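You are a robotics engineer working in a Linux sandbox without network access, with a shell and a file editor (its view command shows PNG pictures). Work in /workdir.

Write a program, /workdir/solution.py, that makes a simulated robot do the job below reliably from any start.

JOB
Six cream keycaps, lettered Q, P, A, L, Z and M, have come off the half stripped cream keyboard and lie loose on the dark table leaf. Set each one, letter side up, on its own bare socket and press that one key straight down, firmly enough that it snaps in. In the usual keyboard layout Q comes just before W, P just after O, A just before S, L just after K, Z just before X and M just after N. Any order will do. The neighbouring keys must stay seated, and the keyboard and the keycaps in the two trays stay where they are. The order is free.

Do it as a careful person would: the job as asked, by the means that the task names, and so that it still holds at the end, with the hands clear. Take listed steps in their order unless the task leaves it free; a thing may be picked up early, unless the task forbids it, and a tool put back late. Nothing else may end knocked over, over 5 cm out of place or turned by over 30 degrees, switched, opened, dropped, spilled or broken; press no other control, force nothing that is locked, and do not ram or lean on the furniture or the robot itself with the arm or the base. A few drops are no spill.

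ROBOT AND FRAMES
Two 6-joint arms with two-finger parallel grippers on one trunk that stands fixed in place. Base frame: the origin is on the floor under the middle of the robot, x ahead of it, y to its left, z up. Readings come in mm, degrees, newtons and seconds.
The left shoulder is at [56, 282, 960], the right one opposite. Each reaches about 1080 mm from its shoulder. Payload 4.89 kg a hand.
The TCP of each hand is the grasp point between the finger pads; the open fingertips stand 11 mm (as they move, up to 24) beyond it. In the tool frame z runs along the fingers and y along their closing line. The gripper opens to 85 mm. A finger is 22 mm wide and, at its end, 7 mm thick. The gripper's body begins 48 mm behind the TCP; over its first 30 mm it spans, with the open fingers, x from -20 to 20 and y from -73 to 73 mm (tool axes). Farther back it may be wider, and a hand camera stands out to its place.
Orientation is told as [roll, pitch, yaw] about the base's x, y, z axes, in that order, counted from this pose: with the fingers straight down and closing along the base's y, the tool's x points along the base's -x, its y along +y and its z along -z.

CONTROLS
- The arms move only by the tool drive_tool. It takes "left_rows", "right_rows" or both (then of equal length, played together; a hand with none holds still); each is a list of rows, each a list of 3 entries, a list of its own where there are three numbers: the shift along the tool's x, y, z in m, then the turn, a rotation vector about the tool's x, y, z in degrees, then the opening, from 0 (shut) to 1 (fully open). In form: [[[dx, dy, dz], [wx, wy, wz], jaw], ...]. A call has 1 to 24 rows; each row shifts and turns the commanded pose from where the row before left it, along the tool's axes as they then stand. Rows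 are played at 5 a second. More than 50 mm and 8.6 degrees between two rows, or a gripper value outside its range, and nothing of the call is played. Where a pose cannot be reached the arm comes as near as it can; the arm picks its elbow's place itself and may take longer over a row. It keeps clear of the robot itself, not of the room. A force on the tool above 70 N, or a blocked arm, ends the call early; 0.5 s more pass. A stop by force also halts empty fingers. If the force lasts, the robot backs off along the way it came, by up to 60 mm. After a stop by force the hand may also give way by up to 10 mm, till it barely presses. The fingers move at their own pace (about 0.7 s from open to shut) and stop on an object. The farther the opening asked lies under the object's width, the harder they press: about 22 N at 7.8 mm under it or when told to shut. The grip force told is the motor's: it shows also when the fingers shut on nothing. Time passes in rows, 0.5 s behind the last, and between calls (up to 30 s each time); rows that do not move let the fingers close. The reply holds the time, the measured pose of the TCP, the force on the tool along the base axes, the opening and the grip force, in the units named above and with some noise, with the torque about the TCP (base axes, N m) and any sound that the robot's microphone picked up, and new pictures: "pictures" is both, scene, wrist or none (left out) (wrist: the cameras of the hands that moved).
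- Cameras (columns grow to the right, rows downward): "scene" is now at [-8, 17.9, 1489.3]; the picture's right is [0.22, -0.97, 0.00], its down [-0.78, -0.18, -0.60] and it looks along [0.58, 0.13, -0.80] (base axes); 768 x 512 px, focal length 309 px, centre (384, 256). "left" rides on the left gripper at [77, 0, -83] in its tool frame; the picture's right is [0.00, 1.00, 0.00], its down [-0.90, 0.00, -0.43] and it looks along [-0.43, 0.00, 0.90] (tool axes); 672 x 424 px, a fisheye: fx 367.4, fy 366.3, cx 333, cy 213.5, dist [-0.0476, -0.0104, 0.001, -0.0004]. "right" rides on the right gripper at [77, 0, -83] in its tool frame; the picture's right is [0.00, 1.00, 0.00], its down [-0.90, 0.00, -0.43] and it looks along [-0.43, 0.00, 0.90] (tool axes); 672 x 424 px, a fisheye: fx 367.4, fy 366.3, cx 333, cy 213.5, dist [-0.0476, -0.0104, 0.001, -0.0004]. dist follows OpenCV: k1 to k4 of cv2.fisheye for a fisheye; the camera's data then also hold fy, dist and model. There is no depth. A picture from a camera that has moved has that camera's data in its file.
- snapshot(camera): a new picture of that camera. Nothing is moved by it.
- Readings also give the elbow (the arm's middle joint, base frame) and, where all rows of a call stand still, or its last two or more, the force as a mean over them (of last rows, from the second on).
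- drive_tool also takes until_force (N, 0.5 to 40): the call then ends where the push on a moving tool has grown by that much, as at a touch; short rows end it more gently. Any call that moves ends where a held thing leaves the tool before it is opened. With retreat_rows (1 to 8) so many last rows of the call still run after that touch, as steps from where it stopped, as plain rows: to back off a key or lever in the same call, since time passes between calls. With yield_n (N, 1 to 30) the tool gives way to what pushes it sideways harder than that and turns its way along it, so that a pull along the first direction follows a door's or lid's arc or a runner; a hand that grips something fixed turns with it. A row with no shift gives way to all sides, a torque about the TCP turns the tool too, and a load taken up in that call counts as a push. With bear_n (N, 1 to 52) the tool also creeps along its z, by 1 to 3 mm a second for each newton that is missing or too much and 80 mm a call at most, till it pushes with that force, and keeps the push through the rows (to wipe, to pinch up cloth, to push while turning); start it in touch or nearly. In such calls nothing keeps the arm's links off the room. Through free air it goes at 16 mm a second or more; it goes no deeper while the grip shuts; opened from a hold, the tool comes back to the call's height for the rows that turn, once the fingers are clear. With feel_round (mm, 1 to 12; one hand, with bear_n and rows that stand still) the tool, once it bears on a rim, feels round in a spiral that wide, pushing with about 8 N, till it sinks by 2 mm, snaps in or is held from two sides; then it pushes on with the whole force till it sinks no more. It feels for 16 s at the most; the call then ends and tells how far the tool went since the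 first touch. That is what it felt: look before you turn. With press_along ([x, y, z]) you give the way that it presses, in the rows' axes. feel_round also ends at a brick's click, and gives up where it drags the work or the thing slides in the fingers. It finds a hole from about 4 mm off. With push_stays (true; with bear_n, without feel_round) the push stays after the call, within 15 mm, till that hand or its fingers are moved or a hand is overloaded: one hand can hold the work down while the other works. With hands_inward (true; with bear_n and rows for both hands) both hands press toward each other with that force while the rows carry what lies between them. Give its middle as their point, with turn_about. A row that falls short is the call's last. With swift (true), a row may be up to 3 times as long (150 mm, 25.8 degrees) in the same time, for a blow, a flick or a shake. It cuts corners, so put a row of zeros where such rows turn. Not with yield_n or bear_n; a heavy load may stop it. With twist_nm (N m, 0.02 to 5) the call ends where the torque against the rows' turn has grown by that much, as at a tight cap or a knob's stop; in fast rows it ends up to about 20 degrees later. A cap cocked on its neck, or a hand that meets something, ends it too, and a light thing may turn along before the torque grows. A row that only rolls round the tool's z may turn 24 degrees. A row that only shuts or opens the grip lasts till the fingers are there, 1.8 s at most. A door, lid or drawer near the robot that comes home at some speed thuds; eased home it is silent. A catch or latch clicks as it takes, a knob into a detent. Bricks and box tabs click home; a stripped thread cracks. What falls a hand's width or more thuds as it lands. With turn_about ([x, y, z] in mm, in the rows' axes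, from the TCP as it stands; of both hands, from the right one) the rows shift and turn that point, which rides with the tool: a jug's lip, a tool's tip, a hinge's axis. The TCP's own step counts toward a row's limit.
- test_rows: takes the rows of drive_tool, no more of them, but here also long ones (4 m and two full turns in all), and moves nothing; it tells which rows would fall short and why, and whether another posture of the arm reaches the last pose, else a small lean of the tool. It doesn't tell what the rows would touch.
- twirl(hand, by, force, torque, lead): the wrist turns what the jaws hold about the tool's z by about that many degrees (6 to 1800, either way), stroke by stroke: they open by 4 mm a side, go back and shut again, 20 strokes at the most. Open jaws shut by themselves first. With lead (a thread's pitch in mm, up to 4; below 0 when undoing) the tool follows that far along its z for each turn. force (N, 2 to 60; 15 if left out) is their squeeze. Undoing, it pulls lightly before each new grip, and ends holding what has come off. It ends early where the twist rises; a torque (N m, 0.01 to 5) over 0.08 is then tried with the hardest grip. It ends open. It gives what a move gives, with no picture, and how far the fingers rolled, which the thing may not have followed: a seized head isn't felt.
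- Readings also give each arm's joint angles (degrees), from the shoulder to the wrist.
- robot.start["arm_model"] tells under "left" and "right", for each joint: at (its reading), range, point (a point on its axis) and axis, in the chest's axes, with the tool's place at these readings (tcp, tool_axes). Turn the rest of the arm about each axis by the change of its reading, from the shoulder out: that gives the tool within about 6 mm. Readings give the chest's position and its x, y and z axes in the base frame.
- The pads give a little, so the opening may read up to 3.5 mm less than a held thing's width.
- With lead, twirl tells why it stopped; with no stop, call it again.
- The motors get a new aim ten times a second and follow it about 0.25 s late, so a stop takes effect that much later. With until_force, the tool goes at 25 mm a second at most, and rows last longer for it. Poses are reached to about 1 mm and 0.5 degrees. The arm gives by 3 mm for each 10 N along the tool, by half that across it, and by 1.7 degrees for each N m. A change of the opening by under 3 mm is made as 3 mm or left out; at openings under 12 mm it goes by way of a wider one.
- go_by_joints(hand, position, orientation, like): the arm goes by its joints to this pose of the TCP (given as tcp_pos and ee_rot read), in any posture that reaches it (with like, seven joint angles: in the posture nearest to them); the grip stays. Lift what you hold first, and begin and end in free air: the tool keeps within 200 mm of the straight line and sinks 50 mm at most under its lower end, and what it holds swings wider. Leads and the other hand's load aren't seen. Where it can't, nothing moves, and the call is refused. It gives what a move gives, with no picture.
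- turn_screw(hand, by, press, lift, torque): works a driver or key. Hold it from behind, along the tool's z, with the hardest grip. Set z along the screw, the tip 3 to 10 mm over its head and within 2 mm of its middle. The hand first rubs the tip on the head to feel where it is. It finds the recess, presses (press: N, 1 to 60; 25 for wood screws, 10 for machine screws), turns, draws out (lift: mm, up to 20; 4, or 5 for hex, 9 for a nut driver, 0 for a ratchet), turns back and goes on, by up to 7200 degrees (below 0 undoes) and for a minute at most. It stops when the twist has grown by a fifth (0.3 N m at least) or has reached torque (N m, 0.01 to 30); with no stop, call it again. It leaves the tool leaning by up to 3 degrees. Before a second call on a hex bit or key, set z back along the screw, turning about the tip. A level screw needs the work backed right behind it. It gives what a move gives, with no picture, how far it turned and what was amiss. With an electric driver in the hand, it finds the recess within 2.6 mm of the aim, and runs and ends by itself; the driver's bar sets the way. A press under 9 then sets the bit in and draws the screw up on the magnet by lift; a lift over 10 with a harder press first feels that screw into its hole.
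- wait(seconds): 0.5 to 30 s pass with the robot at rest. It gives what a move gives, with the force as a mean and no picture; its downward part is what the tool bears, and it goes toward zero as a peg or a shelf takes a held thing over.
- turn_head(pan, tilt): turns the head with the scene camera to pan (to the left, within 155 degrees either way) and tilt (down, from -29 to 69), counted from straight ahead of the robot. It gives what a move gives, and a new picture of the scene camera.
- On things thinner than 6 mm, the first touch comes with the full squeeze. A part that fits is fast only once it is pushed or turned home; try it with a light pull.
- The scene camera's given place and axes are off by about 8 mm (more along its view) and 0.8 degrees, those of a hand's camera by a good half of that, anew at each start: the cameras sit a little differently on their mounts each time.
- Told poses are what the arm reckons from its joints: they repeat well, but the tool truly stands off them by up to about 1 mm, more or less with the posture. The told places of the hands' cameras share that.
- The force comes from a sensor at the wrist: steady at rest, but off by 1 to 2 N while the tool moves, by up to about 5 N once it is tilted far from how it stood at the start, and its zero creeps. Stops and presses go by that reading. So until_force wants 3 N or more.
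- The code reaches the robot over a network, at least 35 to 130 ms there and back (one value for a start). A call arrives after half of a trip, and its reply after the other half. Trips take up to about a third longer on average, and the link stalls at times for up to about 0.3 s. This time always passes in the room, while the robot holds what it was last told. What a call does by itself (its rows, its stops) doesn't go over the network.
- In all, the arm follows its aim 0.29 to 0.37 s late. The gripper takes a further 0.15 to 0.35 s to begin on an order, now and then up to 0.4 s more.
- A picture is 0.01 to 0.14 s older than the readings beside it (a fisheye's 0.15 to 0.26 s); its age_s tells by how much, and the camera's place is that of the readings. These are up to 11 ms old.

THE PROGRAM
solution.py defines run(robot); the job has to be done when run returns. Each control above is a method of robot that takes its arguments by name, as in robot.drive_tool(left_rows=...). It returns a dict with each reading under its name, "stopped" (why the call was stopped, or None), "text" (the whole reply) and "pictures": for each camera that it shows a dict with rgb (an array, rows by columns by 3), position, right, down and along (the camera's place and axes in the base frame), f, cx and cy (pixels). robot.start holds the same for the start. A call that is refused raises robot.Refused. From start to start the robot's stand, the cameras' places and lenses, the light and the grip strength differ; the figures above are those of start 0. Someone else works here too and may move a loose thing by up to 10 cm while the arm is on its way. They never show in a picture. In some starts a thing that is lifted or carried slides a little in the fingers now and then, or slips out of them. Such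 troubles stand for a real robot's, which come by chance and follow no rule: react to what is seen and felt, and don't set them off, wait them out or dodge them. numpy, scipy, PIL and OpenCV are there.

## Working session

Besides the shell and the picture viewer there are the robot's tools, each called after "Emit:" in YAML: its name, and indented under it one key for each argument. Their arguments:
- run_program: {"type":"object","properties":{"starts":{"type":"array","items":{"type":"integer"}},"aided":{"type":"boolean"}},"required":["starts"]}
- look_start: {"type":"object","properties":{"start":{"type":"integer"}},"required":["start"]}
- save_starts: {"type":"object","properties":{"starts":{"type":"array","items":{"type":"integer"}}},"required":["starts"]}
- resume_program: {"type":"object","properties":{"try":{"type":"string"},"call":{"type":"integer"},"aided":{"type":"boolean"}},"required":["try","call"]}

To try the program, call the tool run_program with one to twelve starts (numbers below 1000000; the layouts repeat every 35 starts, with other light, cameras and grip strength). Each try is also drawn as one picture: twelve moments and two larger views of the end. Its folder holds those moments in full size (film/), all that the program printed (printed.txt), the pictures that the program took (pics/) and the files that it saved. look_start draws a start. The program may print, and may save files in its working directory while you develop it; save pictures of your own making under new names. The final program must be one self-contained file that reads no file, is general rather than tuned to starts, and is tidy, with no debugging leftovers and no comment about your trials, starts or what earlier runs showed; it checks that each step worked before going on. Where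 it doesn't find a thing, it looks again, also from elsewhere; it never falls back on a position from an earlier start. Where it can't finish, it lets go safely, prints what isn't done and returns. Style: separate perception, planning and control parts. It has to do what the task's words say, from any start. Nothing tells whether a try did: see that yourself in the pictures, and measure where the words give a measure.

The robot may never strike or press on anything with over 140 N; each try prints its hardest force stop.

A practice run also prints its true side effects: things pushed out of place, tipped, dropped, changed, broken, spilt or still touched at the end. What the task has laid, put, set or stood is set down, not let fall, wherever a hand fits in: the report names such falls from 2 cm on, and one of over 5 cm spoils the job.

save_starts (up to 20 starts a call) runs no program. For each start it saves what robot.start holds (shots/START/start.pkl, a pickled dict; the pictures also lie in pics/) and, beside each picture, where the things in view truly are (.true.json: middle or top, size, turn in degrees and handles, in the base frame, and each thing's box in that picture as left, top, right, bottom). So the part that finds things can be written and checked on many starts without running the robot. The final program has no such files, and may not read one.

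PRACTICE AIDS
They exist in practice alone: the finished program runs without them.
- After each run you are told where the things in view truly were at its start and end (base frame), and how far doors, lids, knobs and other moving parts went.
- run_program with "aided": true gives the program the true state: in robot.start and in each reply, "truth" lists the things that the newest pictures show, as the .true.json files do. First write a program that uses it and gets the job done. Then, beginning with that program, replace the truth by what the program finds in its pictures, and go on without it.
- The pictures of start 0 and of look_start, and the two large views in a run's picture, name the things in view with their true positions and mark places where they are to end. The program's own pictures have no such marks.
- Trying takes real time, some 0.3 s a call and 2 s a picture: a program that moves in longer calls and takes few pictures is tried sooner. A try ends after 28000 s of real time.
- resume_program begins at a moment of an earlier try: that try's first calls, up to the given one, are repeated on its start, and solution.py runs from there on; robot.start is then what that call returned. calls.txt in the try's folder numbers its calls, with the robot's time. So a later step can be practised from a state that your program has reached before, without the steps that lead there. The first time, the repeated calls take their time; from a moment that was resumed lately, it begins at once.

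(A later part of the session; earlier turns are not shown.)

View /workdir/dev/m.png

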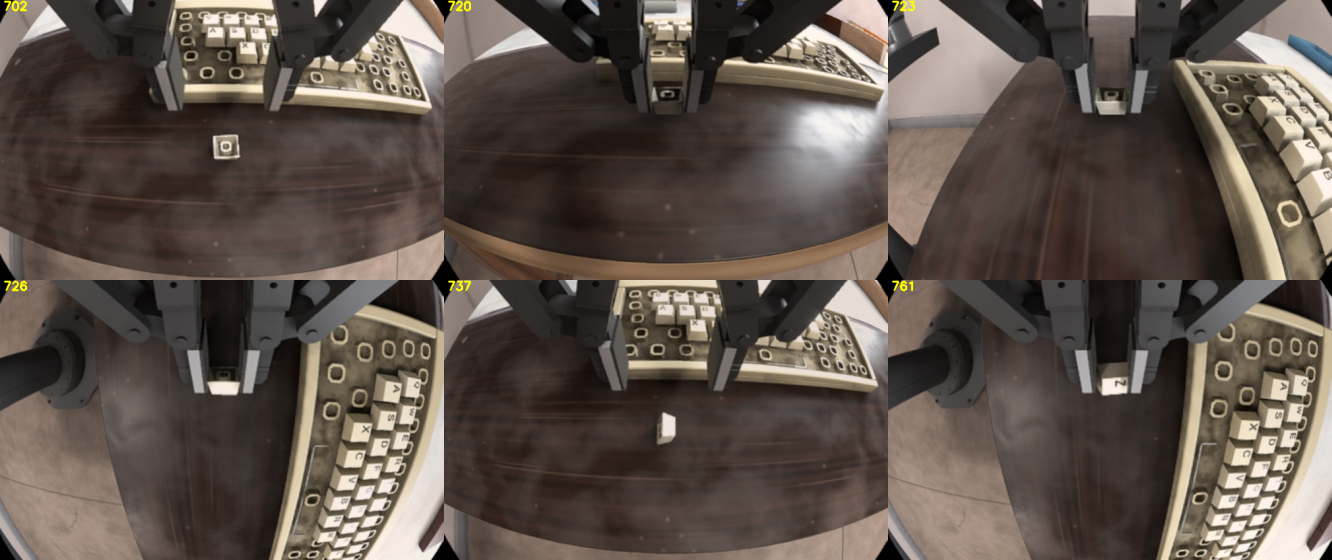

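```bash
cd /workdir && ls && ls src dev && wc -l src/*.py && cat src/g_job.py
```

```text
dev
pics
runs
shots
solution.py
src
src_v14
start0
dev:
V.pkl
W.pkl
base.py
build.sh
cal.pkl
e1.py
exp_head.py
exp_head2.py
faults.py
foot.py
geo.py
grips.py
letters.pkl
m.png
m2.png
mkexp.py
mont.py
rings.py
slips.py
solution_v15_final.py
stat.py
steps.py
summ.py
sv.py
t1.py
t10.py
t11.py
t12.py
t13.py
t14.py
t15.py
t16.py
t17.py
t2.py
t3.py
t4.py
t5.py
t6.py
t7.py
t8.py
t9.py
tl.py
x_drop.py
x_roll.py

src:
a_geometry.py
b_models.py
c_keyboard.py
d_caps.py
d_fallen.py
e_planning.py
f_control.py
g_job.py
  150 src/a_geometry.py
   72 src/b_models.py
  156 src/c_keyboard.py
  212 src/d_caps.py
   81 src/d_fallen.py
  257 src/e_planning.py
  174 src/f_control.py
  373 src/g_job.py
 1475 total
# ---------------------------------------------------------------------------------------------
# The job
# ---------------------------------------------------------------------------------------------

MOST_ROUNDS = 36
MOST_FAILURES = 3               # with a cap at one place
MOST_SEARCHES = 2               # in a row that find nothing
HEAD_TURNS = ((0, 42), (0, 55), (25, 42), (-25, 42))


class Job:
    def __init__(self, robot):
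        self.robot = robot
        self.arms = [Arm(robot, side) for side in ("left", "right")]
        self.arm = None
        self.hold = None
        self.rough_keyboard = None
        self.seated = set(KEYS) - set(LOOSE)
        self.places = []
        self.failures = []

    @property
    def missing(self):
        return [letter for letter in KEYS if letter not in self.seated]

    @property
    def desk(self):
        return Desk(self.arm.keyboard, self.arm.table, self.seated, self.places)

    def do(self):
        upset, searches = False, 0
        for _ in range(MOST_ROUNDS):
            try:
                if upset:
                    upset = False
                    self.recover()
                if not self.missing or searches == MOST_SEARCHES:
                    return
                if self.rough_keyboard is None:
                    self.find_keyboard()
                if self.open_places:
                    self.fit_next()
                else:
                    searches = 0 if self.search() else searches + 1
            except (Trouble, self.robot.Refused) as trouble:
                print(f"Trouble: {str(trouble).split(';')[0]}.")
                upset = True

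    # Getting ready

    def find_keyboard(self):
        for arm in self.arms:
            arm.park()
            arm.keyboard = None
        for pan, tilt in HEAD_TURNS:
            view = View(self.robot.turn_head(pan=pan, tilt=tilt)["pictures"]["scene"])
            self.rough_keyboard = search_keyboard(view)
            if self.rough_keyboard:
                return
        raise Trouble("the keyboard is not in sight")

    def use(self, arm):
        """Make this the working arm, with its camera calibrated."""
        if self.arm not in (arm, None):
            self.arm.park()
        self.arm = arm
        if arm.keyboard is None:
            self.calibrate()
            self.survey_near(for_strays=False)
            self.touch_table()

    def calibrate(self):
        arm = self.arm
        for pose in overview_poses(self.rough_keyboard, arm.outward):
            view = arm.look(pose, jaw=FULL_OPENING)
            keyboard = see_keyboard(view, self.rough_keyboard, 130, steps(72, 8), steps(4, 2))
            if keyboard:
                break
        else:
            self.rough_keyboard = None
            raise Trouble(f"the {arm.side} camera does not find the keyboard")
        sightings = []
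        for pose in calibration_poses(keyboard, arm.outward):
            view = arm.look(pose)
            seen = see_keyboard(view, keyboard, 30, steps(8, 4))
            if seen:
                sightings.append((view.told, view.camera.inverse() @ seen))
        if len(sightings) < 5:
            raise Trouble(f"the {arm.side} camera lost sight of the keyboard")
        mount, keyboard, misfit = solve_mount(sightings)
        if misfit > 1.5:
            raise Trouble(f"the views of the {arm.side} camera do not agree")
        arm.mount, arm.keyboard, arm.table = mount, keyboard, keyboard.p[2] - KEYBOARD_HEIGHT
        self.rough_keyboard = keyboard

    def touch_table(self):
        """Feel the table's true height, and correct the camera's height by it."""
        arm = self.arm
        spot = self.desk.free_spot(arm.keyboard.along(x=-100 * arm.outward).p)
        view = arm.look(*arm.way_to(tool_over(spot, 20)), tool_over(spot, 4), jaw=GRIP_OPENING)
        felt = arm.feel(9)
        if felt is not None and abs(felt[2] - arm.table) < 3.5:
            correction = UP * (felt[2] - arm.table)
            arm.mount = arm.mount.plus(correction @ view.told.R)
            arm.keyboard, arm.table = arm.keyboard.plus(correction), felt[2]
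        arm.rise(arm.table + TRAVEL_HEIGHT)

    def update_keyboard(self, view):
        """Take the keyboard's exact place from a close view; trouble if it has been moved."""
        known, seen = self.arm.keyboard, see_keyboard(view, self.arm.keyboard, 110)
        if seen is None or norm(seen.p - known.p) > 6:
            raise Trouble("the keyboard is not seen where it was")
        self.arm.keyboard = seen

    # Finding the caps

    @property
    def open_places(self):
        return [place for place in self.places if self.failures_at(place) < MOST_FAILURES]

    def failures_at(self, place):
        return sum(same_place(place, other) for other in self.failures)

    def note(self, place):
        self.forget(place)
        self.places.append(place)

    def forget(self, place):
        self.places = [other for other in self.places if not same_place(place, other)]

    def survey(self, pose):
        """Look at the table from a pose and note the places of the caps that show."""
        arm = self.arm
        view = arm.look(*arm.way_to(pose), jaw=FULL_OPENING)
        for place in spot_caps(view, arm.keyboard, np.append(pose.p[:2], arm.table)):
            self.note(place)
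        return view

    def survey_near(self, for_strays=True):
        """Survey the working arm's half of the leaf, and the keyboard for caps fallen on it."""
        arm = self.arm
        over_keyboard, beside = survey_poses(arm.keyboard, arm.outward)[:2]
        view = self.survey(over_keyboard)
        seen = see_keyboard(view, arm.keyboard)
        if seen is None or norm((seen.p - arm.keyboard.p)[:2]) > 5:
            self.rough_keyboard = None
            raise Trouble("the keyboard has been moved")
        for place in spot_strays(view, arm.keyboard, self.desk.seated_places) if for_strays else ():
            self.note(place)
        self.survey(beside)

    def search(self):
        """Survey both halves of the leaf until a cap shows; whether one does."""
        for further in (None, 2, 3, 4):
            for arm in sorted(self.arms, key=lambda each: (each.keyboard is not None,
                                                           each is not self.arm)):
                surveyed = arm.keyboard is None
                self.use(arm)
                if further:
                    self.survey(survey_poses(arm.keyboard, arm.outward)[further])
                elif not surveyed:
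                    self.survey_near()
                if self.open_places:
                    return True
        return False

    def inspect(self, place):
        """The loose cap at a place, from close by; from more sides unless it stands upright on
        the table with a legible letter."""
        arm, desk, views = self.arm, self.desk, []
        on_table = not desk.on_keyboard(place)
        for yaw in (0, 70, -70):
            frame = Pose(place, turn(z=arm.keyboard.heading + yaw))
            pose = tool_over(frame.along(y=10), TRAVEL_HEIGHT if on_table else TRAVEL_HEIGHT - 10)
            views.append(arm.look(*arm.way_to(pose), jaw=INSPECT_OPENING))
            ground = np.append(place[:2], arm.table)
            cap = see_loose_cap(views[-1], arm.keyboard, ground) if on_table else None
            if cap and cap.letter in self.missing:
                return cap
        cap = see_fallen_cap(views, place, (0,) if on_table else (-6, -4, -2, 0, 2),
                             arm.keyboard(desk.seated_places))
        if cap is None:
            raise Trouble("no cap lies where one was seen")
        if on_table and cap.pose.tilt < TIPPED and cap.letter not in self.missing:
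            raise Trouble("a cap shows none of the missing letters")
        return cap

    # Fitting a cap

    def arm_for(self, place):
        """The arm on the side of a place; in the middle, the working arm."""
        if abs(place[1]) < 30:
            return self.arm
        return self.arms[0 if place[1] > 0 else 1]

    def fit_next(self):
        """Bring the handiest loose cap one step nearer to being seated."""
        place = min(self.open_places, key=lambda each: (
            self.failures_at(each), not self.desk.on_keyboard(each),
            self.arm_for(each) is not self.arm, each[0]))
        self.use(self.arm_for(place))
        first_try = self.failures_at(place) == 0
        self.forget(place)
        self.failures.append(place)
        cap = self.inspect(place)
        self.forget(cap.pose(CAP_MIDDLE))
        if cap.letter not in self.missing:
            self.pick(cap)
            self.set_aside(place, roll=cap.pose.tilt > TIPPED)
        elif first_try and on_socket(self.desk.socket(cap.letter), cap.pose, 4.5, 16):
            self.seat(cap.letter)
        else:
            self.bring(cap)
        self.failures.pop()

    def bring(self, cap):
        """Take a cap to its socket; or to a spot where this or the other arm can take it anew."""
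        arm = self.arm
        socket = tool_over(self.desk.socket(cap.letter), CAP_HEIGHT)
        in_reach = arm.reaches(socket)
        grip = self.pick(cap)
        if not in_reach:
            self.set_aside(socket.p * (1, 0, 1))
            self.use(self.arms[1 - self.arms.index(arm)])
        elif not grip.regular:
            self.set_aside(cap.pose.p)
        else:
            self.set_on_socket()
            self.seat(cap.letter)

    def pick(self, cap):
        """Take a loose cap by the top of its sides; gives the grip."""
        arm, pose = self.arm, cap.pose
        grip = next((each for each in self.desk.grips(pose)[:8] if arm.reaches(each.tool)), None)
        if grip is None:
            raise Trouble("the fingers have no room at a cap")
        hover = grip.tool.along(z=-12)
        above = hover.plus(UP * (arm.aim.p[2] - hover.p[2]))
        view = arm.look(above, hover, jaw=grip.opening)
        if cap.letter and not self.desk.on_keyboard(pose.p):
            seen = see_known_cap(view, pose, cap.letter, ON_TABLE)
            if seen is None:
                raise Trouble(f"{cap.letter} has been moved")
            pose = level(seen.pose, arm.table)
        held = grip.tool.inverse() @ cap.pose
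        tool = pose @ held.inverse()
        arm.move(tool.along(z=-7), tool, stride=4, until_force=6)
        if not arm.pinch(grip.width):
            raise Trouble("the fingers missed a cap")
        held.p[2] = (arm.pose.inverse() @ pose).p[2]
        self.hold = Hold(cap.letter, held, arm.read("opening"))
        return grip

    def carry(self, goal):
        """Carry the held cap to just over a goal; gives the view from there."""
        way = self.desk.carry_way(self.arm.aim, goal, self.hold.pose)
        return self.arm.look(*way, stride=CARRY_STEP + 1)

    def let_go(self, opening):
        self.arm.set_jaw(opening)
        self.hold = None

    def see_held(self, view):
        """The held cap's pose in the tool's frame: as seen, or else as felt."""
        arm, hold = self.arm, self.hold
        felt = hold.expected(arm.read("opening"))
        cap = see_known_cap(view, arm.pose @ felt, hold.letter, IN_FINGERS)
        if cap is None and not arm.holding:
            raise Trouble(f"{hold.letter} has slipped from the fingers")
        return arm.pose.inverse() @ cap.pose if cap else felt

    def set_on_socket(self):
        """Carry the held cap over its socket, aim by eye, and let it go just over the socket."""
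        letter = self.hold.letter
        view = self.carry(self.desk.release_pose(letter, self.hold.pose))
        self.update_keyboard(view)
        goal = self.desk.release_pose(letter, self.see_held(view))
        self.arm.move(goal.along(z=-1), goal, stride=3, until_force=4)
        self.let_go(RELEASE_OPENING)

    def set_aside(self, near, roll=False):
        """Put the held cap down on a free spot of the table, rolled over by one face if asked."""
        arm = self.arm
        spot = self.desk.free_spot(near, 60 if roll else 36)
        for pose in aside_poses(spot, self.hold.pose, roll * arm.outward):
            self.carry(pose)
        if arm.feel(11) is not None:
            self.note(spot.p)
        self.let_go(APPROACH_OPENING)
        arm.rise(arm.table + TRAVEL_HEIGHT)

    def seat(self, letter):
        """Square up a cap that rests on its socket, press it home and check it."""
        for _ in range(4):
            socket, cap = self.see_on_socket(letter, CAP_PROUD)
            if on_socket(socket, cap):
                break
            self.slide(socket, socket.inverse() @ cap)
        else:
            raise Trouble(f"{letter} does not come square on its socket")
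        self.press_home(letter)
        self.seated.add(letter)
        if not on_socket(*self.see_on_socket(letter, 0), shift=2.5, angle=10):
            self.seated.remove(letter)
            raise Trouble(f"{letter} sits askew")

    def see_on_socket(self, letter, height):
        """Where a cap belongs at a height over its socket, and where it is seen."""
        for yaw in (0, 35, -35):
            pose = tool_over(self.desk.socket(letter), CAP_HEIGHT + 13, yaw=yaw)
            view = self.arm.look(pose, jaw=RELEASE_OPENING, still=3)
            self.update_keyboard(view)
            socket = self.desk.socket(letter).along(z=height)
            cap = see_known_cap(view, socket, letter, ON_SOCKET)
            if cap:
                return socket, cap.pose
        raise Trouble(f"{letter} is not seen on its socket")

    def slide(self, socket, offset):
        """Draw a cap that rests off its socket onto it, under the shut fingertips."""
        arm = self.arm
        resting = socket @ level(offset, 0)
        arm.move(tool_over(resting, CAP_HEIGHT + 6, 0), jaw=0, still=3)
        if arm.feel(9) is not None:
            arm.travel([socket @ resting.inverse() @ arm.aim], stride=0.7)
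        arm.move(arm.aim.along(z=-8))

    def press_home(self, letter):
        arm = self.arm
        frame = self.desk.press_frame(letter)
        arm.move(tool_over(frame, CAP_HEIGHT + 8, 0), jaw=0, still=3)
        arm.move(tool_over(frame, CAP_HEIGHT + CAP_PROUD + 2, 0), stride=3)
        snapped = arm.press_to_snap(frame.along(z=CAP_HEIGHT + CAP_PROUD))
        arm.move(tool_over(frame, CAP_HEIGHT + 14, 0))
        if not snapped:
            raise Trouble(f"{letter} did not snap in")

    # Troubles and the end

    def free_hand(self):
        """Put down what the working hand still holds, and lift the hand clear."""
        arm = self.arm
        if arm is None or arm.keyboard is None:
            return False
        holding = arm.holding
        arm.rise(arm.tips[2] + 5)
        if self.hold and (holding or arm.holding):
            self.set_aside(arm.aim.p)
        self.hold = None
        arm.rise(arm.table + TRAVEL_HEIGHT)
        return True

    def recover(self):
        if self.free_hand() and self.rough_keyboard:
            self.survey_near()

    def finish(self):
        """Bring both hands clear and tell how the job stands."""
        arms = sorted(self.arms, key=lambda each: each is not self.arm)
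        for step in (self.free_hand, *(arm.park for arm in arms)):
            try:
                step()
            except (Trouble, self.robot.Refused) as trouble:
                print(f"Trouble: {trouble}.")
        if any("pop" in sound for arm in self.arms for sound in arm.sounds):
            print("A key was heard to pop and may no longer be seated.")
        print(f"Not seated: {', '.join(self.missing)}." if self.missing else "All caps are seated.")


def run(robot):
    job = Job(robot)
    job.do()
    job.finish()
```

```bash
cd /workdir && cat src/e_planning.py src/f_control.py
```

```text
# ---------------------------------------------------------------------------------------------
# Planning
# ---------------------------------------------------------------------------------------------

TOOL_IN_CAP = np.array([[0.0, -1, 0], [-1, 0, 0], [0, 0, -1]])      # camera on the typist's side
GRIP_OPENING = 13.8
INSPECT_OPENING = 45.0
APPROACH_OPENING = 30.0
RELEASE_OPENING = 21.0
GRIP_DEPTH = 4.2                # of the fingertips under the cap's top
TIP_CLEARANCE = 0.8             # of the fingertips over the seated keys when a cap is let go
TRAVEL_HEIGHT = 54.0            # of the empty fingertips over the table
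CARRY_STEP = 14.0
BERTH = 32.0                    # how far from the keyboard a cap is carried round it
ROLL = (25.0, -47.0)            # the hand's lean before and after it rolls a tipped cap over


@dataclass
class Grip:
    """How to take a cap: the tool's pose, the cap's width there, and the opening to come with.
    A regular grip holds an upright cap just as it has to be held over its socket."""
    tool: Pose
    width: float
    opening: float
    regular: bool


@dataclass
class Hold:
    """A cap as it was gripped: its pose in the tool's frame and the fingers' opening."""
    letter: str
    pose: Pose
    opening: float

    def expected(self, opening):
        """Its pose at this opening: as the tapered cap slides down, the fingers close."""
        return self.pose.plus((0, 0, np.clip(2 * (self.opening - opening) - 0.5, 0, 3)))


def tool_over(frame, tip_height, opening=GRIP_OPENING, yaw=0.0):
    """The tool square to a cap's or key's frame, with the fingertips at a height in it."""
    return frame @ Pose((0, 0, tip_height + tip_reach(opening)), turn(z=yaw) @ TOOL_IN_CAP)


def level(frame, height):
    """The frame without its tilt, at a height."""
    return Pose((*frame.p[:2], height), turn(z=frame.heading))


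def typist_pose(keyboard, offset, angles=(0, 0, 0)):
    """A tool pose from an offset (ahead, left, up) and roll, pitch, yaw, all as the typist sits."""
    return Pose(keyboard.p, turn(z=keyboard.heading + 90)) @ Pose(offset, tool_axes(*angles))


def overview_poses(keyboard, outward):
    """Poses from which a hand's camera sees the whole keyboard."""
    return [typist_pose(keyboard, (ahead, left * outward, up), (0, -10, 0))
            for ahead, left, up in ((-28, 60, 198), (-50, 0, 230), (-10, 110, 170))]


def calibration_poses(keyboard, outward):
    """Close views of the keyboard from many sides, which tell how the camera is mounted."""
    views = (((2, 30, 88), (0, -5, 0)), ((22, 30, 72), (0, -28, 0)),
             ((-8, -20, 72), (-25, -5, 0)), ((-8, 70, 72), (25, -5, 0)),
             ((-8, 10, 78), (0, 0, -80)), ((-8, 10, 78), (0, 0, 80)))
    return [typist_pose(keyboard, np.multiply(offset, (1, outward, 1)),
                        np.multiply(angles, (outward, 1, outward))) for offset, angles in views]


def survey_poses(keyboard, outward):
    """Poses for searching the keyboard and one half of the table leaf."""
    return [typist_pose(keyboard, (ahead, left * outward, 190))
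            for ahead, left in ((-55, 40), (-48, 270), (-120, 90), (-90, 390), (-10, 200))]


def aside_poses(spot, held, roll_side):
    """The tool's poses for putting a held cap on a spot: as it is if `roll_side` is 0, else rolled
    over by one face, with the hand leaning to the left (1) or right (-1) at the end."""
    stages = [(0, ROLL[0]), *((90 * roll_side, lean) for lean in ROLL)] if roll_side else [(0, 0)]
    turned = [spot.R @ turn(z=yaw) @ turn(x=lean) @ TOOL_IN_CAP for yaw, lean in stages]
    return [Pose(spot.p - axes @ held(CAP_MIDDLE), axes) for axes in turned]


def same_place(place, other):
    return norm((place - other)[:2]) < 14


def gap_to_box(points, low, high):
    """The points' distances from a box; below 0 inside it."""
    outside = np.maximum(np.subtract(low, points), points - high)
    return np.linalg.norm(np.maximum(outside, 0), axis=-1) + np.minimum(outside.max(axis=-1), 0)


def cap_width(corners, tool):
    """The least and the greatest tool y of the part of a cap that lies above the fingertips."""
    local = tool.inverse()(corners)
    shares = np.linspace(0, 1, 21)[:, None, None, None]
    points = (local[None] + shares * (local[:, None] - local[None])).reshape(-1, 3)
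    across = points[points[:, 2] <= max(tip_reach(GRIP_OPENING) + 0.01, local[:, 2].min()), 1]
    return across.min(), across.max()


def hand_points(opening):
    """Points, in the tool's frame, of the fingertips, the gripper's body and the camera."""
    inner, tip = opening / 2, tip_reach(opening)
    half = np.vstack([box(steps(FINGER_WIDTH / 2, 5.5), inner + np.array([0, 3, FINGER_THICKNESS]),
                          (tip,)),
                      box((-8, 0, 8), (inner + 12, inner + 15), (tip - 4, tip - 20)),
                      box((-20, 20), (25, 50, 73), (-48,)), box((60, 80, 100), (0, 25), (-62,))])
    return np.vstack([half, half * (1, -1, 1)])


def grip_choices(cap, table):
    """For a cap: the level or tilted frame at its highest point that a grip is square to, and the
    grip's possible yaws, depths and lean in that frame."""
    if cap.tilt < TIPPED:
        return cap.along(z=CAP_HEIGHT), range(-165, 181, 15), (GRIP_DEPTH, 3.0), 0.0
    corners = cap(CAP_CORNERS)
    top, foot = corners[:, 2].max(), max(corners[:, 2].min(), table)
    axis = min(cap.R.T[:2], key=lambda each: abs(each[2]))
    heading = np.degrees(np.arctan2(axis[1], axis[0]))
    if (turn(z=heading) @ (0, -1, 0)) @ cap.R[:, 2] < 0:
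        heading += 180          # with the camera where its top points, one roll rights the cap
    frame = Pose((*cap(CAP_MIDDLE)[:2], top), turn(z=heading))
    return frame, (0, 90, -90, 180), (max(top - foot - 7, 3.0), 3.0), ROLL[0]


@dataclass
class Desk:
    """What stands on the table: the keyboard, its seated keys and the places of loose caps."""
    keyboard: Pose
    table: float
    seated: set
    loose: list

    def socket(self, letter):
        return self.keyboard.along(*KEYS[letter])

    @property
    def seated_places(self):
        return np.array([KEYS[letter] for letter in self.seated])

    def on_keyboard(self, place):
        return place[2] > self.table + 8

    def room(self, points):
        """The least distance from the points to the table or anything on it."""
        local = self.keyboard.inverse()(points)
        gaps = [points[:, 2] - self.table, gap_to_box(local, (*CASE[0], -60), (*CASE[1], CASE_TOP)),
                gap_to_box(local[:, None] - self.seated_places, (-8, -8, -9), (8, 8.5, CAP_HEIGHT))]
        gaps += [gap_to_box(points - place, (-11, -11, -20), (11, 11, 12)) for place in self.loose]
        return min(gap.min() for gap in gaps)

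    def free_spot(self, near, room=36.0):
        """A place on the table before the keyboard with no loose cap within `room` of it."""
        front = level(self.keyboard, self.table)
        spots = [front.along(x, CASE[0][1] - 45) for x in steps(210, 15)]
        return min(spots, key=lambda spot: norm((spot.p - near)[:2]) + sum(
            1000 * max(0.0, room - norm((spot.p - place)[:2])) for place in self.loose))

    def grips(self, cap):
        """Ways to take a cap that leave the hand room, the best first."""
        top, yaws, depths, lean = grip_choices(cap, self.table)
        options = []
        for yaw, shift, spare, depth in product(yaws, (0, 4, -4, 7, -7), (10, 5), depths):
            frame = (top @ Pose((0, 0, -depth), turn(z=yaw) @ turn(x=lean))).along(y=shift)
            low, high = cap_width(cap(CAP_CORNERS), tool_over(frame, 0))
            tool = tool_over(frame, 0, high - low).along(y=(low + high) / 2)
            opening = high - low + spare
            cost = (abs(wrap(yaw, 90)) + 8 * (yaw != 0) + 4 * (abs(yaw) == 90) + abs(shift)
                    + (10 - spare) + 2 * (depths[0] - depth)
                    + 4 * max(0.0, abs(wrap(frame.heading - self.keyboard.heading)) - 110)
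                    + 40 * max(0.0, 1.5 - self.room(tool(hand_points(opening)))))
            regular = yaw == shift == lean == 0 and depth == GRIP_DEPTH and cap.tilt < 10
            options.append((cost, Grip(tool, high - low, opening, regular)))
        return [grip for cost, grip in sorted(options, key=lambda option: option[0]) if cost < 110]

    def gate(self, point):
        """Where the way between a point and the open table crosses the keyboard's berth."""
        frame = level(self.keyboard, point[2])
        x, y, _ = frame.inverse()(point)
        side, front = CASE[1][0] + BERTH, CASE[0][1] - BERTH
        if abs(x) >= side or y <= front:
            return point

        def cost(gate):
            way = np.linspace((x, y), gate, 20)[:, None] - self.seated_places[:, :2]
            return norm(np.subtract(gate, (x, y))) + 60 * np.any(np.abs(way).max(axis=-1) < 17)

        return frame((*min(((side, y), (-side, y), (x, front)), key=cost), 0))

    def corners_between(self, begin, end):
        """The corners of the keyboard's berth that a way between two points must go round."""
        frame = level(self.keyboard, begin[2])
        ends = frame.inverse()([begin, end])
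        side, front = CASE[1][0] + BERTH, CASE[0][1] - BERTH
        corners = []
        for sign in ((1, -1) if ends[0, 0] > ends[1, 0] else (-1, 1)):
            beyond = sign * ends[:, 0] > side - 0.1
            if beyond.sum() == 1 and ends[beyond, 1] > front:
                corners.append(frame((sign * side, front, 0)))
        return corners

    def carry_height(self, tool, held):
        """How high the tool must be here for the held cap and the fingers to pass closely."""
        corners = (tool @ held)(CAP_CORNERS)
        tips = tool(finger_parts(GRIP_OPENING)[0] * (1, 0, 1))[:, 2].min()
        lowest = min(corners[:, 2].min(), tips)
        local = self.keyboard.inverse()(corners)[:, :2]
        middle, half = (local.max(axis=0) + local.min(axis=0)) / 2, np.ptp(local, axis=0) / 2
        plane = self.keyboard((*np.clip(middle, *CASE), 0))[2]
        to_keys = np.abs(middle - self.seated_places[:, :2])
        needs = [self.table + 5 - lowest]
        needs += [place[2] + 20 - lowest for place in self.loose
                  if norm((place - tool.p)[:2]) < 36]
        if gap_to_box(middle, *CASE) < 24:
            needs.append(plane + 6.5 - lowest)
        if to_keys.max(axis=1).min() < 32:
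            needs.append(plane + CAP_HEIGHT + 1.5 - tips)
        if np.all(to_keys < half + 8, axis=1).any():
            needs.append(plane + CAP_HEIGHT + 4 - lowest)
        return tool.p[2] + max(needs)

    def carry_way(self, begin, goal, held):
        """Tool poses that carry a cap low over the table, round the keyboard rather than over it,
        so that a cap that slips does not fall far. They end over the goal."""
        first, last = begin.along(*held.p), goal.along(*held.p)
        out, back = self.gate(first.p), self.gate(last.p)
        marks = [Pose(point, first.R) for point in (first.p, out, *self.corners_between(out, back))]
        marks += [Pose(back, last.R), last]
        poses = [begin]
        for mark, following in zip(marks, marks[1:]):
            shift, rotation = following.p - mark.p, turn_vector(mark.R.T @ following.R)
            count = int(np.ceil(max(norm(shift[:2]) / CARRY_STEP, norm(rotation) / 8)))
            poses += [Pose(mark.p + shift * share, mark.R @ turn(*rotation * share)).along(*-held.p)
                      for share in np.linspace(0, 1, count + 1)[1:]]
        needed = [self.carry_height(pose, held) for pose in poses]
        heights = [*maximum_filter1d(needed, 3), needed[-1]]
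        return [Pose((*pose.p[:2], height), pose.R)
                for pose, height in zip([*poses, poses[-1]], heights)]

    def release_pose(self, letter, held):
        """The tool's pose that holds a cap over its socket with the fingers just over the keys."""
        middle = held((0, 0, CAP_HEIGHT / 3))
        return tool_over(self.socket(letter), CAP_HEIGHT + TIP_CLEARANCE).along(*-middle[:2])

    def press_frame(self, letter):
        """Where the shut fingertips press a cap: shifted off the seated keys of the next rows."""
        taken = {np.sign(y) for x, y, _ in self.seated_places - KEYS[letter]
                 if abs(x) < PITCH and abs(y) < 1.5 * PITCH}
        return self.socket(letter).along(y=CAP_TOP[:, 1].mean() - 2 * sum(taken))


def on_socket(socket, cap, shift=1.3, angle=6.0):
    """Whether a cap sits on a socket, to within a shift and a turn."""
    offset = socket.inverse() @ cap
    return norm(offset.p[:2]) < shift and abs(offset.heading) < angle and offset.tilt < 10
# ---------------------------------------------------------------------------------------------
# Control
# ---------------------------------------------------------------------------------------------

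ROW_SHIFT, ROW_TURN, MOST_ROWS = 45.0, 8.4, 24
GIVE_ALONG, GIVE_ACROSS = 0.43, 0.15        # mm that the tool gives for each newton
HARDEST_PRESS = 30.0
LIGHT_GRIP = (1.6, 13.0)                    # N; a harder grip shoots a slipping cap away
REACH_MARGIN = 18.0


class Trouble(Exception):
    """A step did not work out."""


class Arm:
    """One arm with its camera, and the keyboard and the table as this arm reckons them."""

    def __init__(self, robot, side):
        self.robot, self.side = robot, side
        self.outward = 1 if side == "left" else -1
        self.reply = robot.start
        self.aim = self.pose
        self.jaw = FULL_OPENING
        self.sounds = []
        self.mount = Pose()
        self.keyboard = None
        self.table = None

    def read(self, name):
        return self.reply[f"{self.side}_{name}"]

    @property
    def pose(self):
        return Pose(self.read("tcp_pos"), tool_axes(*self.read("ee_rot")))

    @property
    def force(self):
        return np.array(self.reply.get(f"{self.side}_mean force", self.read("contact_force")))

    @property
    def tips(self):
        return self.pose((0, 0, tip_reach(self.read("opening"))))

    @property
    def holding(self):
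        return self.read("finger_force") > 0.45 and self.read("opening") > 5

    def row(self, shift=(0, 0, 0), rotation=(0, 0, 0)):
        return [[float(x) / 1000 for x in shift], [float(x) for x in rotation],
                self.jaw / FULL_OPENING]

    def rows_between(self, begin, goal, stride):
        """Rows along the straight line between two poses."""
        shift, rotation = goal.p - begin.p, turn_vector(begin.R.T @ goal.R)
        count = int(np.ceil(max(norm(shift) / stride, norm(rotation) / ROW_TURN, 1)))
        return [self.row((begin.R @ turn(*rotation * i / count)).T @ shift / count,
                         rotation / count) for i in range(count)]

    def drive(self, rows, **options):
        self.reply = self.robot.drive_tool(**{f"{self.side}_rows": rows}, **options)
        if self.reply.get("heard"):
            self.sounds.append(str(self.reply["heard"]))
        return not self.reply["stopped"]

    def travel(self, goals, stride=ROW_SHIFT, still=2, **options):
        """Drive through the goals; False if the arm was stopped on its way."""
        rows = [row for begin, goal in zip([self.aim, *goals], goals)
                for row in self.rows_between(begin, goal, stride)] + [self.row()] * still
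        passing = {name: value for name, value in options.items() if name != "pictures"}
        for first in range(0, len(rows), MOST_ROWS):
            last = first + MOST_ROWS >= len(rows)
            if not self.drive(rows[first:first + MOST_ROWS], **(options if last else passing)):
                self.aim = self.pose
                return False
        self.aim = goals[-1] if goals else self.aim
        return True

    def move(self, *goals, jaw=None, **options):
        """Move through free air and check the arrival."""
        self.jaw = self.jaw if jaw is None else jaw
        if not self.travel(goals, **options):
            raise Trouble(f"the {self.side} arm was stopped: {self.reply['stopped']}")
        miss = self.aim.inverse() @ self.pose
        shift, rotation = miss.p, turn_vector(miss.R)
        gains = (0.25 if norm(shift) < 1.5 else 1.0), (0.1 if norm(rotation) < 1.2 else 1.0)
        self.aim = self.aim.changed([*shift * gains[0], *rotation * gains[1]])
        if norm(shift) > 8:
            raise Trouble(f"the {self.side} arm fell {norm(shift):.0f} mm short")

    def look(self, *goals, **options):
        """Move, then give the hand camera's view without the fingers."""
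        self.move(*goals, pictures="wrist", **options)
        view = View(self.reply["pictures"][self.side], self.mount)
        for part in finger_parts(self.read("opening")):
            view.hide(self.pose(part))
        return view

    def way_to(self, goal):
        """Goals that lead to a pose over everything on the table."""
        height = self.table + TRAVEL_HEIGHT + tip_reach(GRIP_OPENING)
        if norm((goal.p - self.aim.p)[:2]) < 8:
            return [goal]
        raised = [pose.plus(UP * (height - pose.p[2])) for pose in (self.aim, goal)
                  if pose.p[2] < height - 1]
        return [*raised, goal]

    def reaches(self, *goals):
        """Whether the arm gets to these poses one after the other, with room to spare."""
        away = goals[-1].p - self.read("elbow")
        beyond = goals[-1].plus(REACH_MARGIN * away * (1, 1, 0) / norm(away[:2]))
        changes = [begin.inverse() @ goal
                   for begin, goal in zip([self.aim, *goals], [*goals, beyond])]
        rows = [self.row(change.p, turn_vector(change.R)) for change in changes]
        verdict = self.robot.test_rows(**{f"{self.side}_rows": rows})["text"]
        return "every row is in reach" in verdict

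    def rise(self, height):
        """Straight up until the fingertips are at this height."""
        self.aim = self.aim if norm(self.aim.p - self.pose.p) < 1.5 else self.pose
        if self.tips[2] < height - 2:
            self.move(self.aim.plus(UP * (height - self.tips[2])))

    def park(self):
        """Out of the other arm's way and of the head camera's sight."""
        goal = Pose((600, 400 * self.outward, 1030), tool_axes())
        if norm(goal.p - self.aim.p) > 5:
            self.move(self.aim.plus(UP * np.clip(goal.p[2] - self.aim.p[2], 0, 60)), goal, still=0)

    def set_jaw(self, opening):
        """Move the fingers alone, until they are there or have closed on something."""
        self.jaw = opening
        for _ in range(3):
            ran = self.travel([], still=3)
            excess = self.read("opening") - opening
            if ran and excess > -1.8 and (excess < 1.8 or self.holding):
                return

    def pinch(self, width):
        """Close the fingers lightly on a thing of about this width; whether they hold it."""
        asked, overshot = width - 2.0, False
        for attempt in range(7):
            if attempt:
                self.set_jaw(asked + 5)
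            self.set_jaw(asked)
            force = self.read("finger_force")
            if force > LIGHT_GRIP[1]:
                asked, overshot = max(asked + 0.25, self.read("opening") - 0.9), True
            elif force >= LIGHT_GRIP[0] / (1 + overshot) or asked < 7:
                break
            else:
                asked -= 0.25 if self.holding else 0.6 * (attempt + 1)
        return self.holding

    def feel(self, depth, force=3.0):
        """Creep down until the hand touches; the fingertips' place then, or None."""
        if self.travel([self.aim.plus(-UP * depth)], stride=0.8, still=0, until_force=force):
            return None
        return self.tips

    def press_to_snap(self, top):
        """Push on a cap whose top is at the frame `top`, harder and harder, until it snaps."""
        idle, heard = self.force, len(self.sounds)
        goal = self.aim.along(z=top.inverse()(self.tips)[2] + 3 * GIVE_ALONG)
        for _ in range(int(HARDEST_PRESS * GIVE_ALONG) + 4):
            if not self.travel([goal], stride=1.5):
                break
            push = (self.force - idle) @ -self.aim.R
            if any("snap" in sound for sound in self.sounds[heard:]):
                return True
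            if push[2] > HARDEST_PRESS or top.inverse()(self.tips)[2] > 1.5:
                break
            goal = self.aim.along(*-0.7 * GIVE_ACROSS * push[:2], 1.0)
        return False
```

```bash
cd /workdir && cat dev/faults.py dev/foot.py dev/build.sh dev/tl.py dev/x_roll.py dev/mkexp.py; ls runs; cat src/b_models.py
```

```text
_done = set()
def _once(k):
    if k in _done: return False
    _done.add(k); return True
_rp = Desk.release_pose
_OFF = {'Q': (2.4, 0.0, 0), 'A': (0, -2.5, 0), 'M': (0.8, 0.8, 13), 'P': (3.5, 3.0, 0)}
def _release_pose(self, letter, held):
    p = _rp(self, letter, held)
    if letter in _OFF and ('seat', letter) not in _done:
        x, y, a = _OFF[letter]
        s = self.socket(letter)
        return s @ Pose((x, y, 0), turn(z=a)) @ s.inverse() @ p
    return p
Desk.release_pose = _release_pose
_seat = Job.seat
def seat(self, letter):
    _done.add(('seat', letter)); return _seat(self, letter)
Job.seat = seat
_carry = Job.carry
def carry(self, goal):
    if self.hold.letter in ('L', 'Z') and goal.p[0] > 780 and _once(('drop', self.hold.letter)):
        arm = self.arm
        way = self.desk.carry_way(arm.aim, goal, self.hold.pose)
        k = next(i for i, p in enumerate(way) if gap_to_box(arm.keyboard.inverse()(p.p)[:2], *CASE) < (10 if self.hold.letter == 'L' else 0))
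        arm.move(*way[:k], stride=15, still=0); arm.move(way[k], jaw=19, stride=15, still=0)
        arm.move(*way[k + 1:k + 3], stride=15)
    return _carry(self, goal)
Job.carry = carry
_fit = Job.fit_next
def fit_next(self):
    if len(self.missing) == 5 and _once('moved'):
        self.places = [p + (-30, 50, 0) for p in self.places]
    if len(self.missing) == 2 and _once('kb'):
        for arm in self.arms: arm.keyboard = arm.keyboard.along(12, -3)
    return _fit(self)
Job.fit_next = fit_next


# ---- development logging ----
import pickle as _pk, traceback as _tb
_LOG = []
class _Proxy:
    def __init__(s, r): s._r = r; s.start = r.start; s.Refused = r.Refused
    def __getattr__(s, n):
        def f(**k):
            r = getattr(s._r, n)(**k); _LOG.append(('call', n, k, r)); return r
        return f
def _plain(x):
    if isinstance(x, Pose): return ('Pose', x.p, x.R)
    if isinstance(x, Cap): return ('Cap', _plain(x.pose), x.letter, x.support)
    if isinstance(x, Hold): return ('Cap', _plain(x.pose), x.letter, x.opening)
    if isinstance(x, Grip): return [_plain(x.tool), float(x.width), bool(x.regular)]
    if isinstance(x, View): return ('View', _plain(x.camera))
    if isinstance(x, (list, tuple)): return [_plain(y) for y in x]
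    if isinstance(x, (Job, Arm)): return None
    return x
def _spy(owner, name):
    f = owner[name] if isinstance(owner, dict) else getattr(owner, name)
    def g(*a, **k):
        if not isinstance(owner, dict): _LOG.append(('enter', name, _plain(a), None))
        try: r = f(*a, **k)
        except Exception as e:
            _LOG.append(('raise', name, _plain(a), str(e))); raise
        _LOG.append(('fn', name, _plain(a), _plain(r))); return r
    if isinstance(owner, dict): owner[name] = g
    else: setattr(owner, name, g)
for _n in list(globals()):
    if _n.startswith(('see_', 'spot_', 'search_', 'solve_')): _spy(globals(), _n)
for _n in list(vars(Job)):
    if callable(vars(Job)[_n]) and _n not in ('__init__', 'note', 'forget', 'arm_for', 'use', 'failures_at') and not isinstance(vars(Job)[_n], staticmethod): _spy(Job, _n)
_run = run
def run(robot):
    try: _run(_Proxy(robot))
    except Exception: print(_tb.format_exc()[-900:])
    _pk.dump(_LOG, open('log.pkl', 'wb'))
cd /workdir
python - "$1" <<'PY'
import glob,sys
s='\n\n\n'.join(open(f).read().strip('\n') for f in sorted(glob.glob('src/*.py')))+'\n'
if sys.argv[1]=='dev': s+=open('dev/foot.py').read()
open('solution.py','w').write(s)
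compile(s,'solution.py','exec')
print(len(s.split('\n')),'lines; long:',[i+1 for i,l in enumerate(s.split('\n')) if len(l)>100])
PY
"""timeline of a run: python dev/tl.py RUN [from] [to]"""
exec(open('/workdir/dev/base.py').read())
def un(x):
    if isinstance(x,tuple) and x and x[0]=='Pose': return Pose(x[1],x[2])
    if isinstance(x,tuple) and x and x[0]=='Cap': return Cap(un(x[1]),x[2],x[3])
    if isinstance(x,list): return [un(y) for y in x]
    return x
def fmt(x):
    if isinstance(x,Pose): return f"[{x.p[0]:.1f} {x.p[1]:.1f} {x.p[2]:.1f} h{x.heading:.1f} t{x.tilt:.1f}]"
    if isinstance(x,Cap): return f"{x.letter}{fmt(x.pose)}s{x.support:.2f}"
    if isinstance(x,list): return '('+' '.join(fmt(y) for y in x if y is not None and not(isinstance(y,tuple)))+')'
    if isinstance(x,np.ndarray): return str(x.round(1))
    if isinstance(x,float): return f'{x:.2f}'
    return str(x)
def load(run): return pickle.load(open(glob.glob(f'/workdir/runs/*{run}*/log.pkl')[0] if not os.path.exists(f'/workdir/runs/{run}') else f'/workdir/runs/{run}/log.pkl','rb'))
def views(L):
    """yield (index, name, view, args, result) for each perception call"""
    last=None
    for i,(k,n,a,r) in enumerate(L):
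        if k=='call' and r.get('pictures'): last=r
        if k=='fn' and a and isinstance(a[0],tuple) and a[0][0]=='View':
            h=list(last['pictures'])[0]
            v=View(last['pictures'][h]) if h=='scene' else hview(last,h,View(last['pictures'][h]).told.inverse()@un(a[0][1]))
            v.reply=last;v.side=h
            yield i,n,v,un(a[1:]),un(r)
if __name__=='__main__' and sys.argv[0].endswith('tl.py'):
    L=load(sys.argv[1]);lo,hi=(int(x) for x in (sys.argv[2:]+['0','9999'][len(sys.argv)-2:]))
    c=0
    for i,(k,n,a,r) in enumerate(L):
        if k=='call' and n!='test_rows': c+=1
        if not lo<=i<=hi: continue
        if k=='call':
            if n=='test_rows': print(i,'   test',r['text'][:80]);continue
            h='left' if 'left_rows' in a else 'right'
            print(i,f"   c{c} {h[0]}",r[h+'_tcp_pos'],r[h+'_ee_rot'],'F',np.round(r.get(h+'_mean force',r[h+'_contact_force']),1),'o',r[h+'_opening'],r['stopped'] or '',r.get('heard',''),'P' if r.get('pictures') else '')
        elif k=='enter': print(i,'>',n,fmt(un(a))[:100])
        elif k=='raise': print(i,'!',n,r)
        elif r is not None or n.startswith('see'): print(i,'  =',n,fmt(un(r))[:300])
def experiment(job):
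    ky=round(job.rough_keyboard.p[1]/50)*50
    for a,(x,y),yaw,times in [(0,(730,230),0,1),(0,(790,300),0,2),(1,(730,-230),0,1),(1,(850,-230),0,2)]:
        job.use(job.arms[a]);arm=job.arm
        place=np.array([x,y+ky,arm.table])
        for t in range(times):
            cap=job.inspect(place) if t==0 else Cap(pose_after)
            if t==0:
                top=cap.pose.along(z=CAP_HEIGHT-3.5)@Pose(R=turn(x=ROLL[0]))
                tool=tool_over(top.plus(UP*1.0),0);w=14.0
            else:
                cap=job.inspect(place)
                g=[g for g in job.desk.grips(cap.pose)]
                g=[e for e in g if (e.tool.R[:,0]@cap.pose.R[:,2])<0 and abs(e.tool.R[:,1]@cap.pose.R[:,2])<.3][0];tool=g.tool;w=g.width
            arm.move(tool.along(z=-12).plus(UP*30),tool.along(z=-12),jaw=w+10)
            arm.move(tool,stride=4,until_force=6)
            arm.pinch(w)
            job.hold=Hold(None,tool.inverse()@cap.pose,w)
            job.places=[p for p in job.places if norm(p-place)>20]
            job.set_aside(np.array([730,(y+ky)*(.9 if times==1 else .3),0]),True)
            place=job.desk.free_spot(np.array([730,(y+ky)*(.9 if times==1 else .3),0])).p if not job.places else job.places[-1]
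            pose_after=Pose()
        try: job.inspect(place)
        except Trouble as e: print(e)
"""python dev/mkexp.py RUN body.py : solution.py = src + restored calibration + experiment body (defines experiment(job))"""
exec(open('/workdir/dev/tl.py').read())
L=load(sys.argv[1]);S={}
for i,n,v,a,r in views(L):
    if v.side=='scene': continue
    s=S.setdefault(v.side,{});m=v.told.inverse()@v.camera;s['mount']=(m.p.tolist(),m.R.tolist())
    if n in('spot_caps','see_loose_cap'): s['kb']=(a[0].p.tolist(),a[0].R.tolist());s['table']=float(a[1][2])
src='\n\n\n'.join(open(f).read().strip('\n') for f in sorted(glob.glob('/workdir/src/*.py')))+'\n'
src+=f'''
_S={S!r}
def run(robot):
    job=Job(robot)
    for arm in job.arms:
        s=_S.get(arm.side,{{}})
        if 'kb' in s:
            arm.mount=Pose(s['mount'][0],np.array(s['mount'][1]));arm.keyboard=job.rough_keyboard=Pose(s['kb'][0],np.array(s['kb'][1]));arm.table=s['table']
        arm.jaw=min(arm.read('opening'),85.)
    experiment(job)
'''+open(sys.argv[2]).read()+open('/workdir/dev/foot.py').read()
open('/workdir/solution.py','w').write(src)
003_start0
004_start1
005_start0
006_start0
007_start0
008_start1
008_start10
008_start2
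008_start3
008_start5
008_start9
009_start0
010_start0
011_start0
012_start1
012_start2
012_start3
012_start4
012_start5
012_start6
012_start7
012_start8
013_start1
014_start1
014_start2
014_start5
014_start7
015_start0
015_start10
015_start11
015_start12
015_start13
015_start3
015_start4
015_start6
015_start8
015_start9
016_start9
017_start9
018_start9
019_start9
020_start9
021_start9
022_start9
023_start9
024_start14
024_start16
# ---------------------------------------------------------------------------------------------
# Models of the keyboard, the keycaps and the hand
# ---------------------------------------------------------------------------------------------
# Keyboard and cap frames: x to the typist's right, y away from the typist, z up. The keyboard's
# origin lies amid its sockets, level with their rims; a cap's lies in the middle of its foot.

PITCH = 19.05
MIDDLE_COLUMN = 6.7
LETTER_ROWS = {1: (1.4, "QWERTYUIOP"), 0: (1.65, "ASDFGHJKL"), -1: (2.1, "ZXCVBNM")}
OTHER_COLUMNS = {2: (*range(13), 13.1), 1: (0.1, 11.4, 12.4), 0: (0.3, 10.65, 11.65, 13.0),
                 -1: (0.55, 9.1, 10.1, 11.1, 12.8),
                 -2: (0.1, 1.35, 2.6, 6.3, 10.0, 11.2, 12.4, 13.4)}
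LOOSE = "QAZPLM"


def key_place(column, row):
    return np.array([(column - MIDDLE_COLUMN) * PITCH, row * PITCH, 0.0])


KEYS = {letter: key_place(first + i, row)
        for row, (first, letters) in LETTER_ROWS.items() for i, letter in enumerate(letters)}
BARE_SOCKETS = np.array([key_place(column, row)
                         for row, columns in OTHER_COLUMNS.items() for column in columns])
SOCKET_RADII = (4.6, 5.9)
CASE = ((-148.0, -56.0), (148.0, 87.0))
WELL = ((-139.0, -48.0), (139.0, 70.0))
CASE_TOP = 2.0
KEYBOARD_SLOPE = 5.0
KEYBOARD_HEIGHT = 21.6          # of its origin over the table

CAP_HEIGHT = 10.0
CAP_FOOT = np.array([[-9, -9, 0], [9, -9, 0], [9, 9, 0], [-9, 9, 0]], float)
CAP_TOP = np.array([[x, y, CAP_HEIGHT]
                    for x, y in ((-6.5, -6.5), (6.5, -6.5), (6.5, 7.7), (-6.5, 7.7))])
CAP_MIDDLE = np.array([0.0, 0.0, CAP_HEIGHT / 2])
CAP_CORNERS = np.vstack([CAP_FOOT, CAP_TOP])
CAP_FACES = [(3, 2, 1, 0), (4, 5, 6, 7), (0, 1, 5, 4), (1, 2, 6, 5), (2, 3, 7, 6), (3, 0, 4, 7)]
CAP_NORMALS = [np.cross(b - a, c - b) / norm(np.cross(b - a, c - b))
               for a, b, c, _ in CAP_CORNERS[np.array(CAP_FACES)]]
CAP_PROUD = 1.2                 # a cap that only rests on its socket stands this much higher
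TIPPED = 50.0                   # from this tilt on a cap no longer falls back on its foot

LETTER_MIDDLE = np.array([-2.4, 3.4, CAP_HEIGHT])
LETTER_STROKES = {
    "Q": [[(-2.4, 2.1), (-1.2, 2.5), (-0.6, 3.7), (-0.9, 5.1), (-2.4, 5.8), (-3.8, 5.1),
           (-4.1, 3.7), (-3.5, 2.5), (-2.4, 2.1), (-1.9, 1.2), (-1.3, 1.0)]],
    "A": [[(-4.3, 1.3), (-2.4, 5.9), (-0.5, 1.3)], [(-3.7, 2.6), (-1.1, 2.6)]],
    "Z": [[(-3.8, 5.8), (-0.9, 5.8), (-4.0, 1.1), (-0.8, 1.1)]],
    "P": [[(-3.9, 1.3), (-3.9, 5.8), (-1.4, 5.8), (-0.4, 4.6), (-1.1, 3.1), (-3.9, 2.9)]],
    "L": [[(-3.8, 5.7), (-3.8, 1.1), (-0.9, 1.1)]],
    "M": [[(-4.3, 1.6), (-4.1, 5.3), (-2.4, 1.6), (-0.6, 5.3), (-0.5, 1.6)]],
}

FULL_OPENING = 85.0
FINGER_WIDTH = 22.0
FINGER_THICKNESS = 6.5


def tip_reach(opening):
    """How far the fingertips stand beyond the TCP."""
    return 24.4 - (opening - 13.0) ** 2 / 390


def finger_parts(opening):
    """Corners, in the tool's frame, of the pad, the back and the links of each finger."""
    tip, inner, half = tip_reach(opening), opening / 2, FINGER_WIDTH / 2
    pad = box((-half, half), (inner, inner + FINGER_THICKNESS), (tip - 38, tip))
    back = np.vstack([box((-8, 8), (inner + 5, inner + 12), (tip - 3,)),
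                      box((-8, 8), (inner + 5, inner + 17), (tip - 38,))])
    links = np.vstack([box((-14, 14), (inner + 1, inner + 32), (tip - 36,)),
                       box((-20, 20), (10, 73), (-55,))])
    return [part * (1, side, 1) for part in (pad, back, links) for side in (1, -1)]
```

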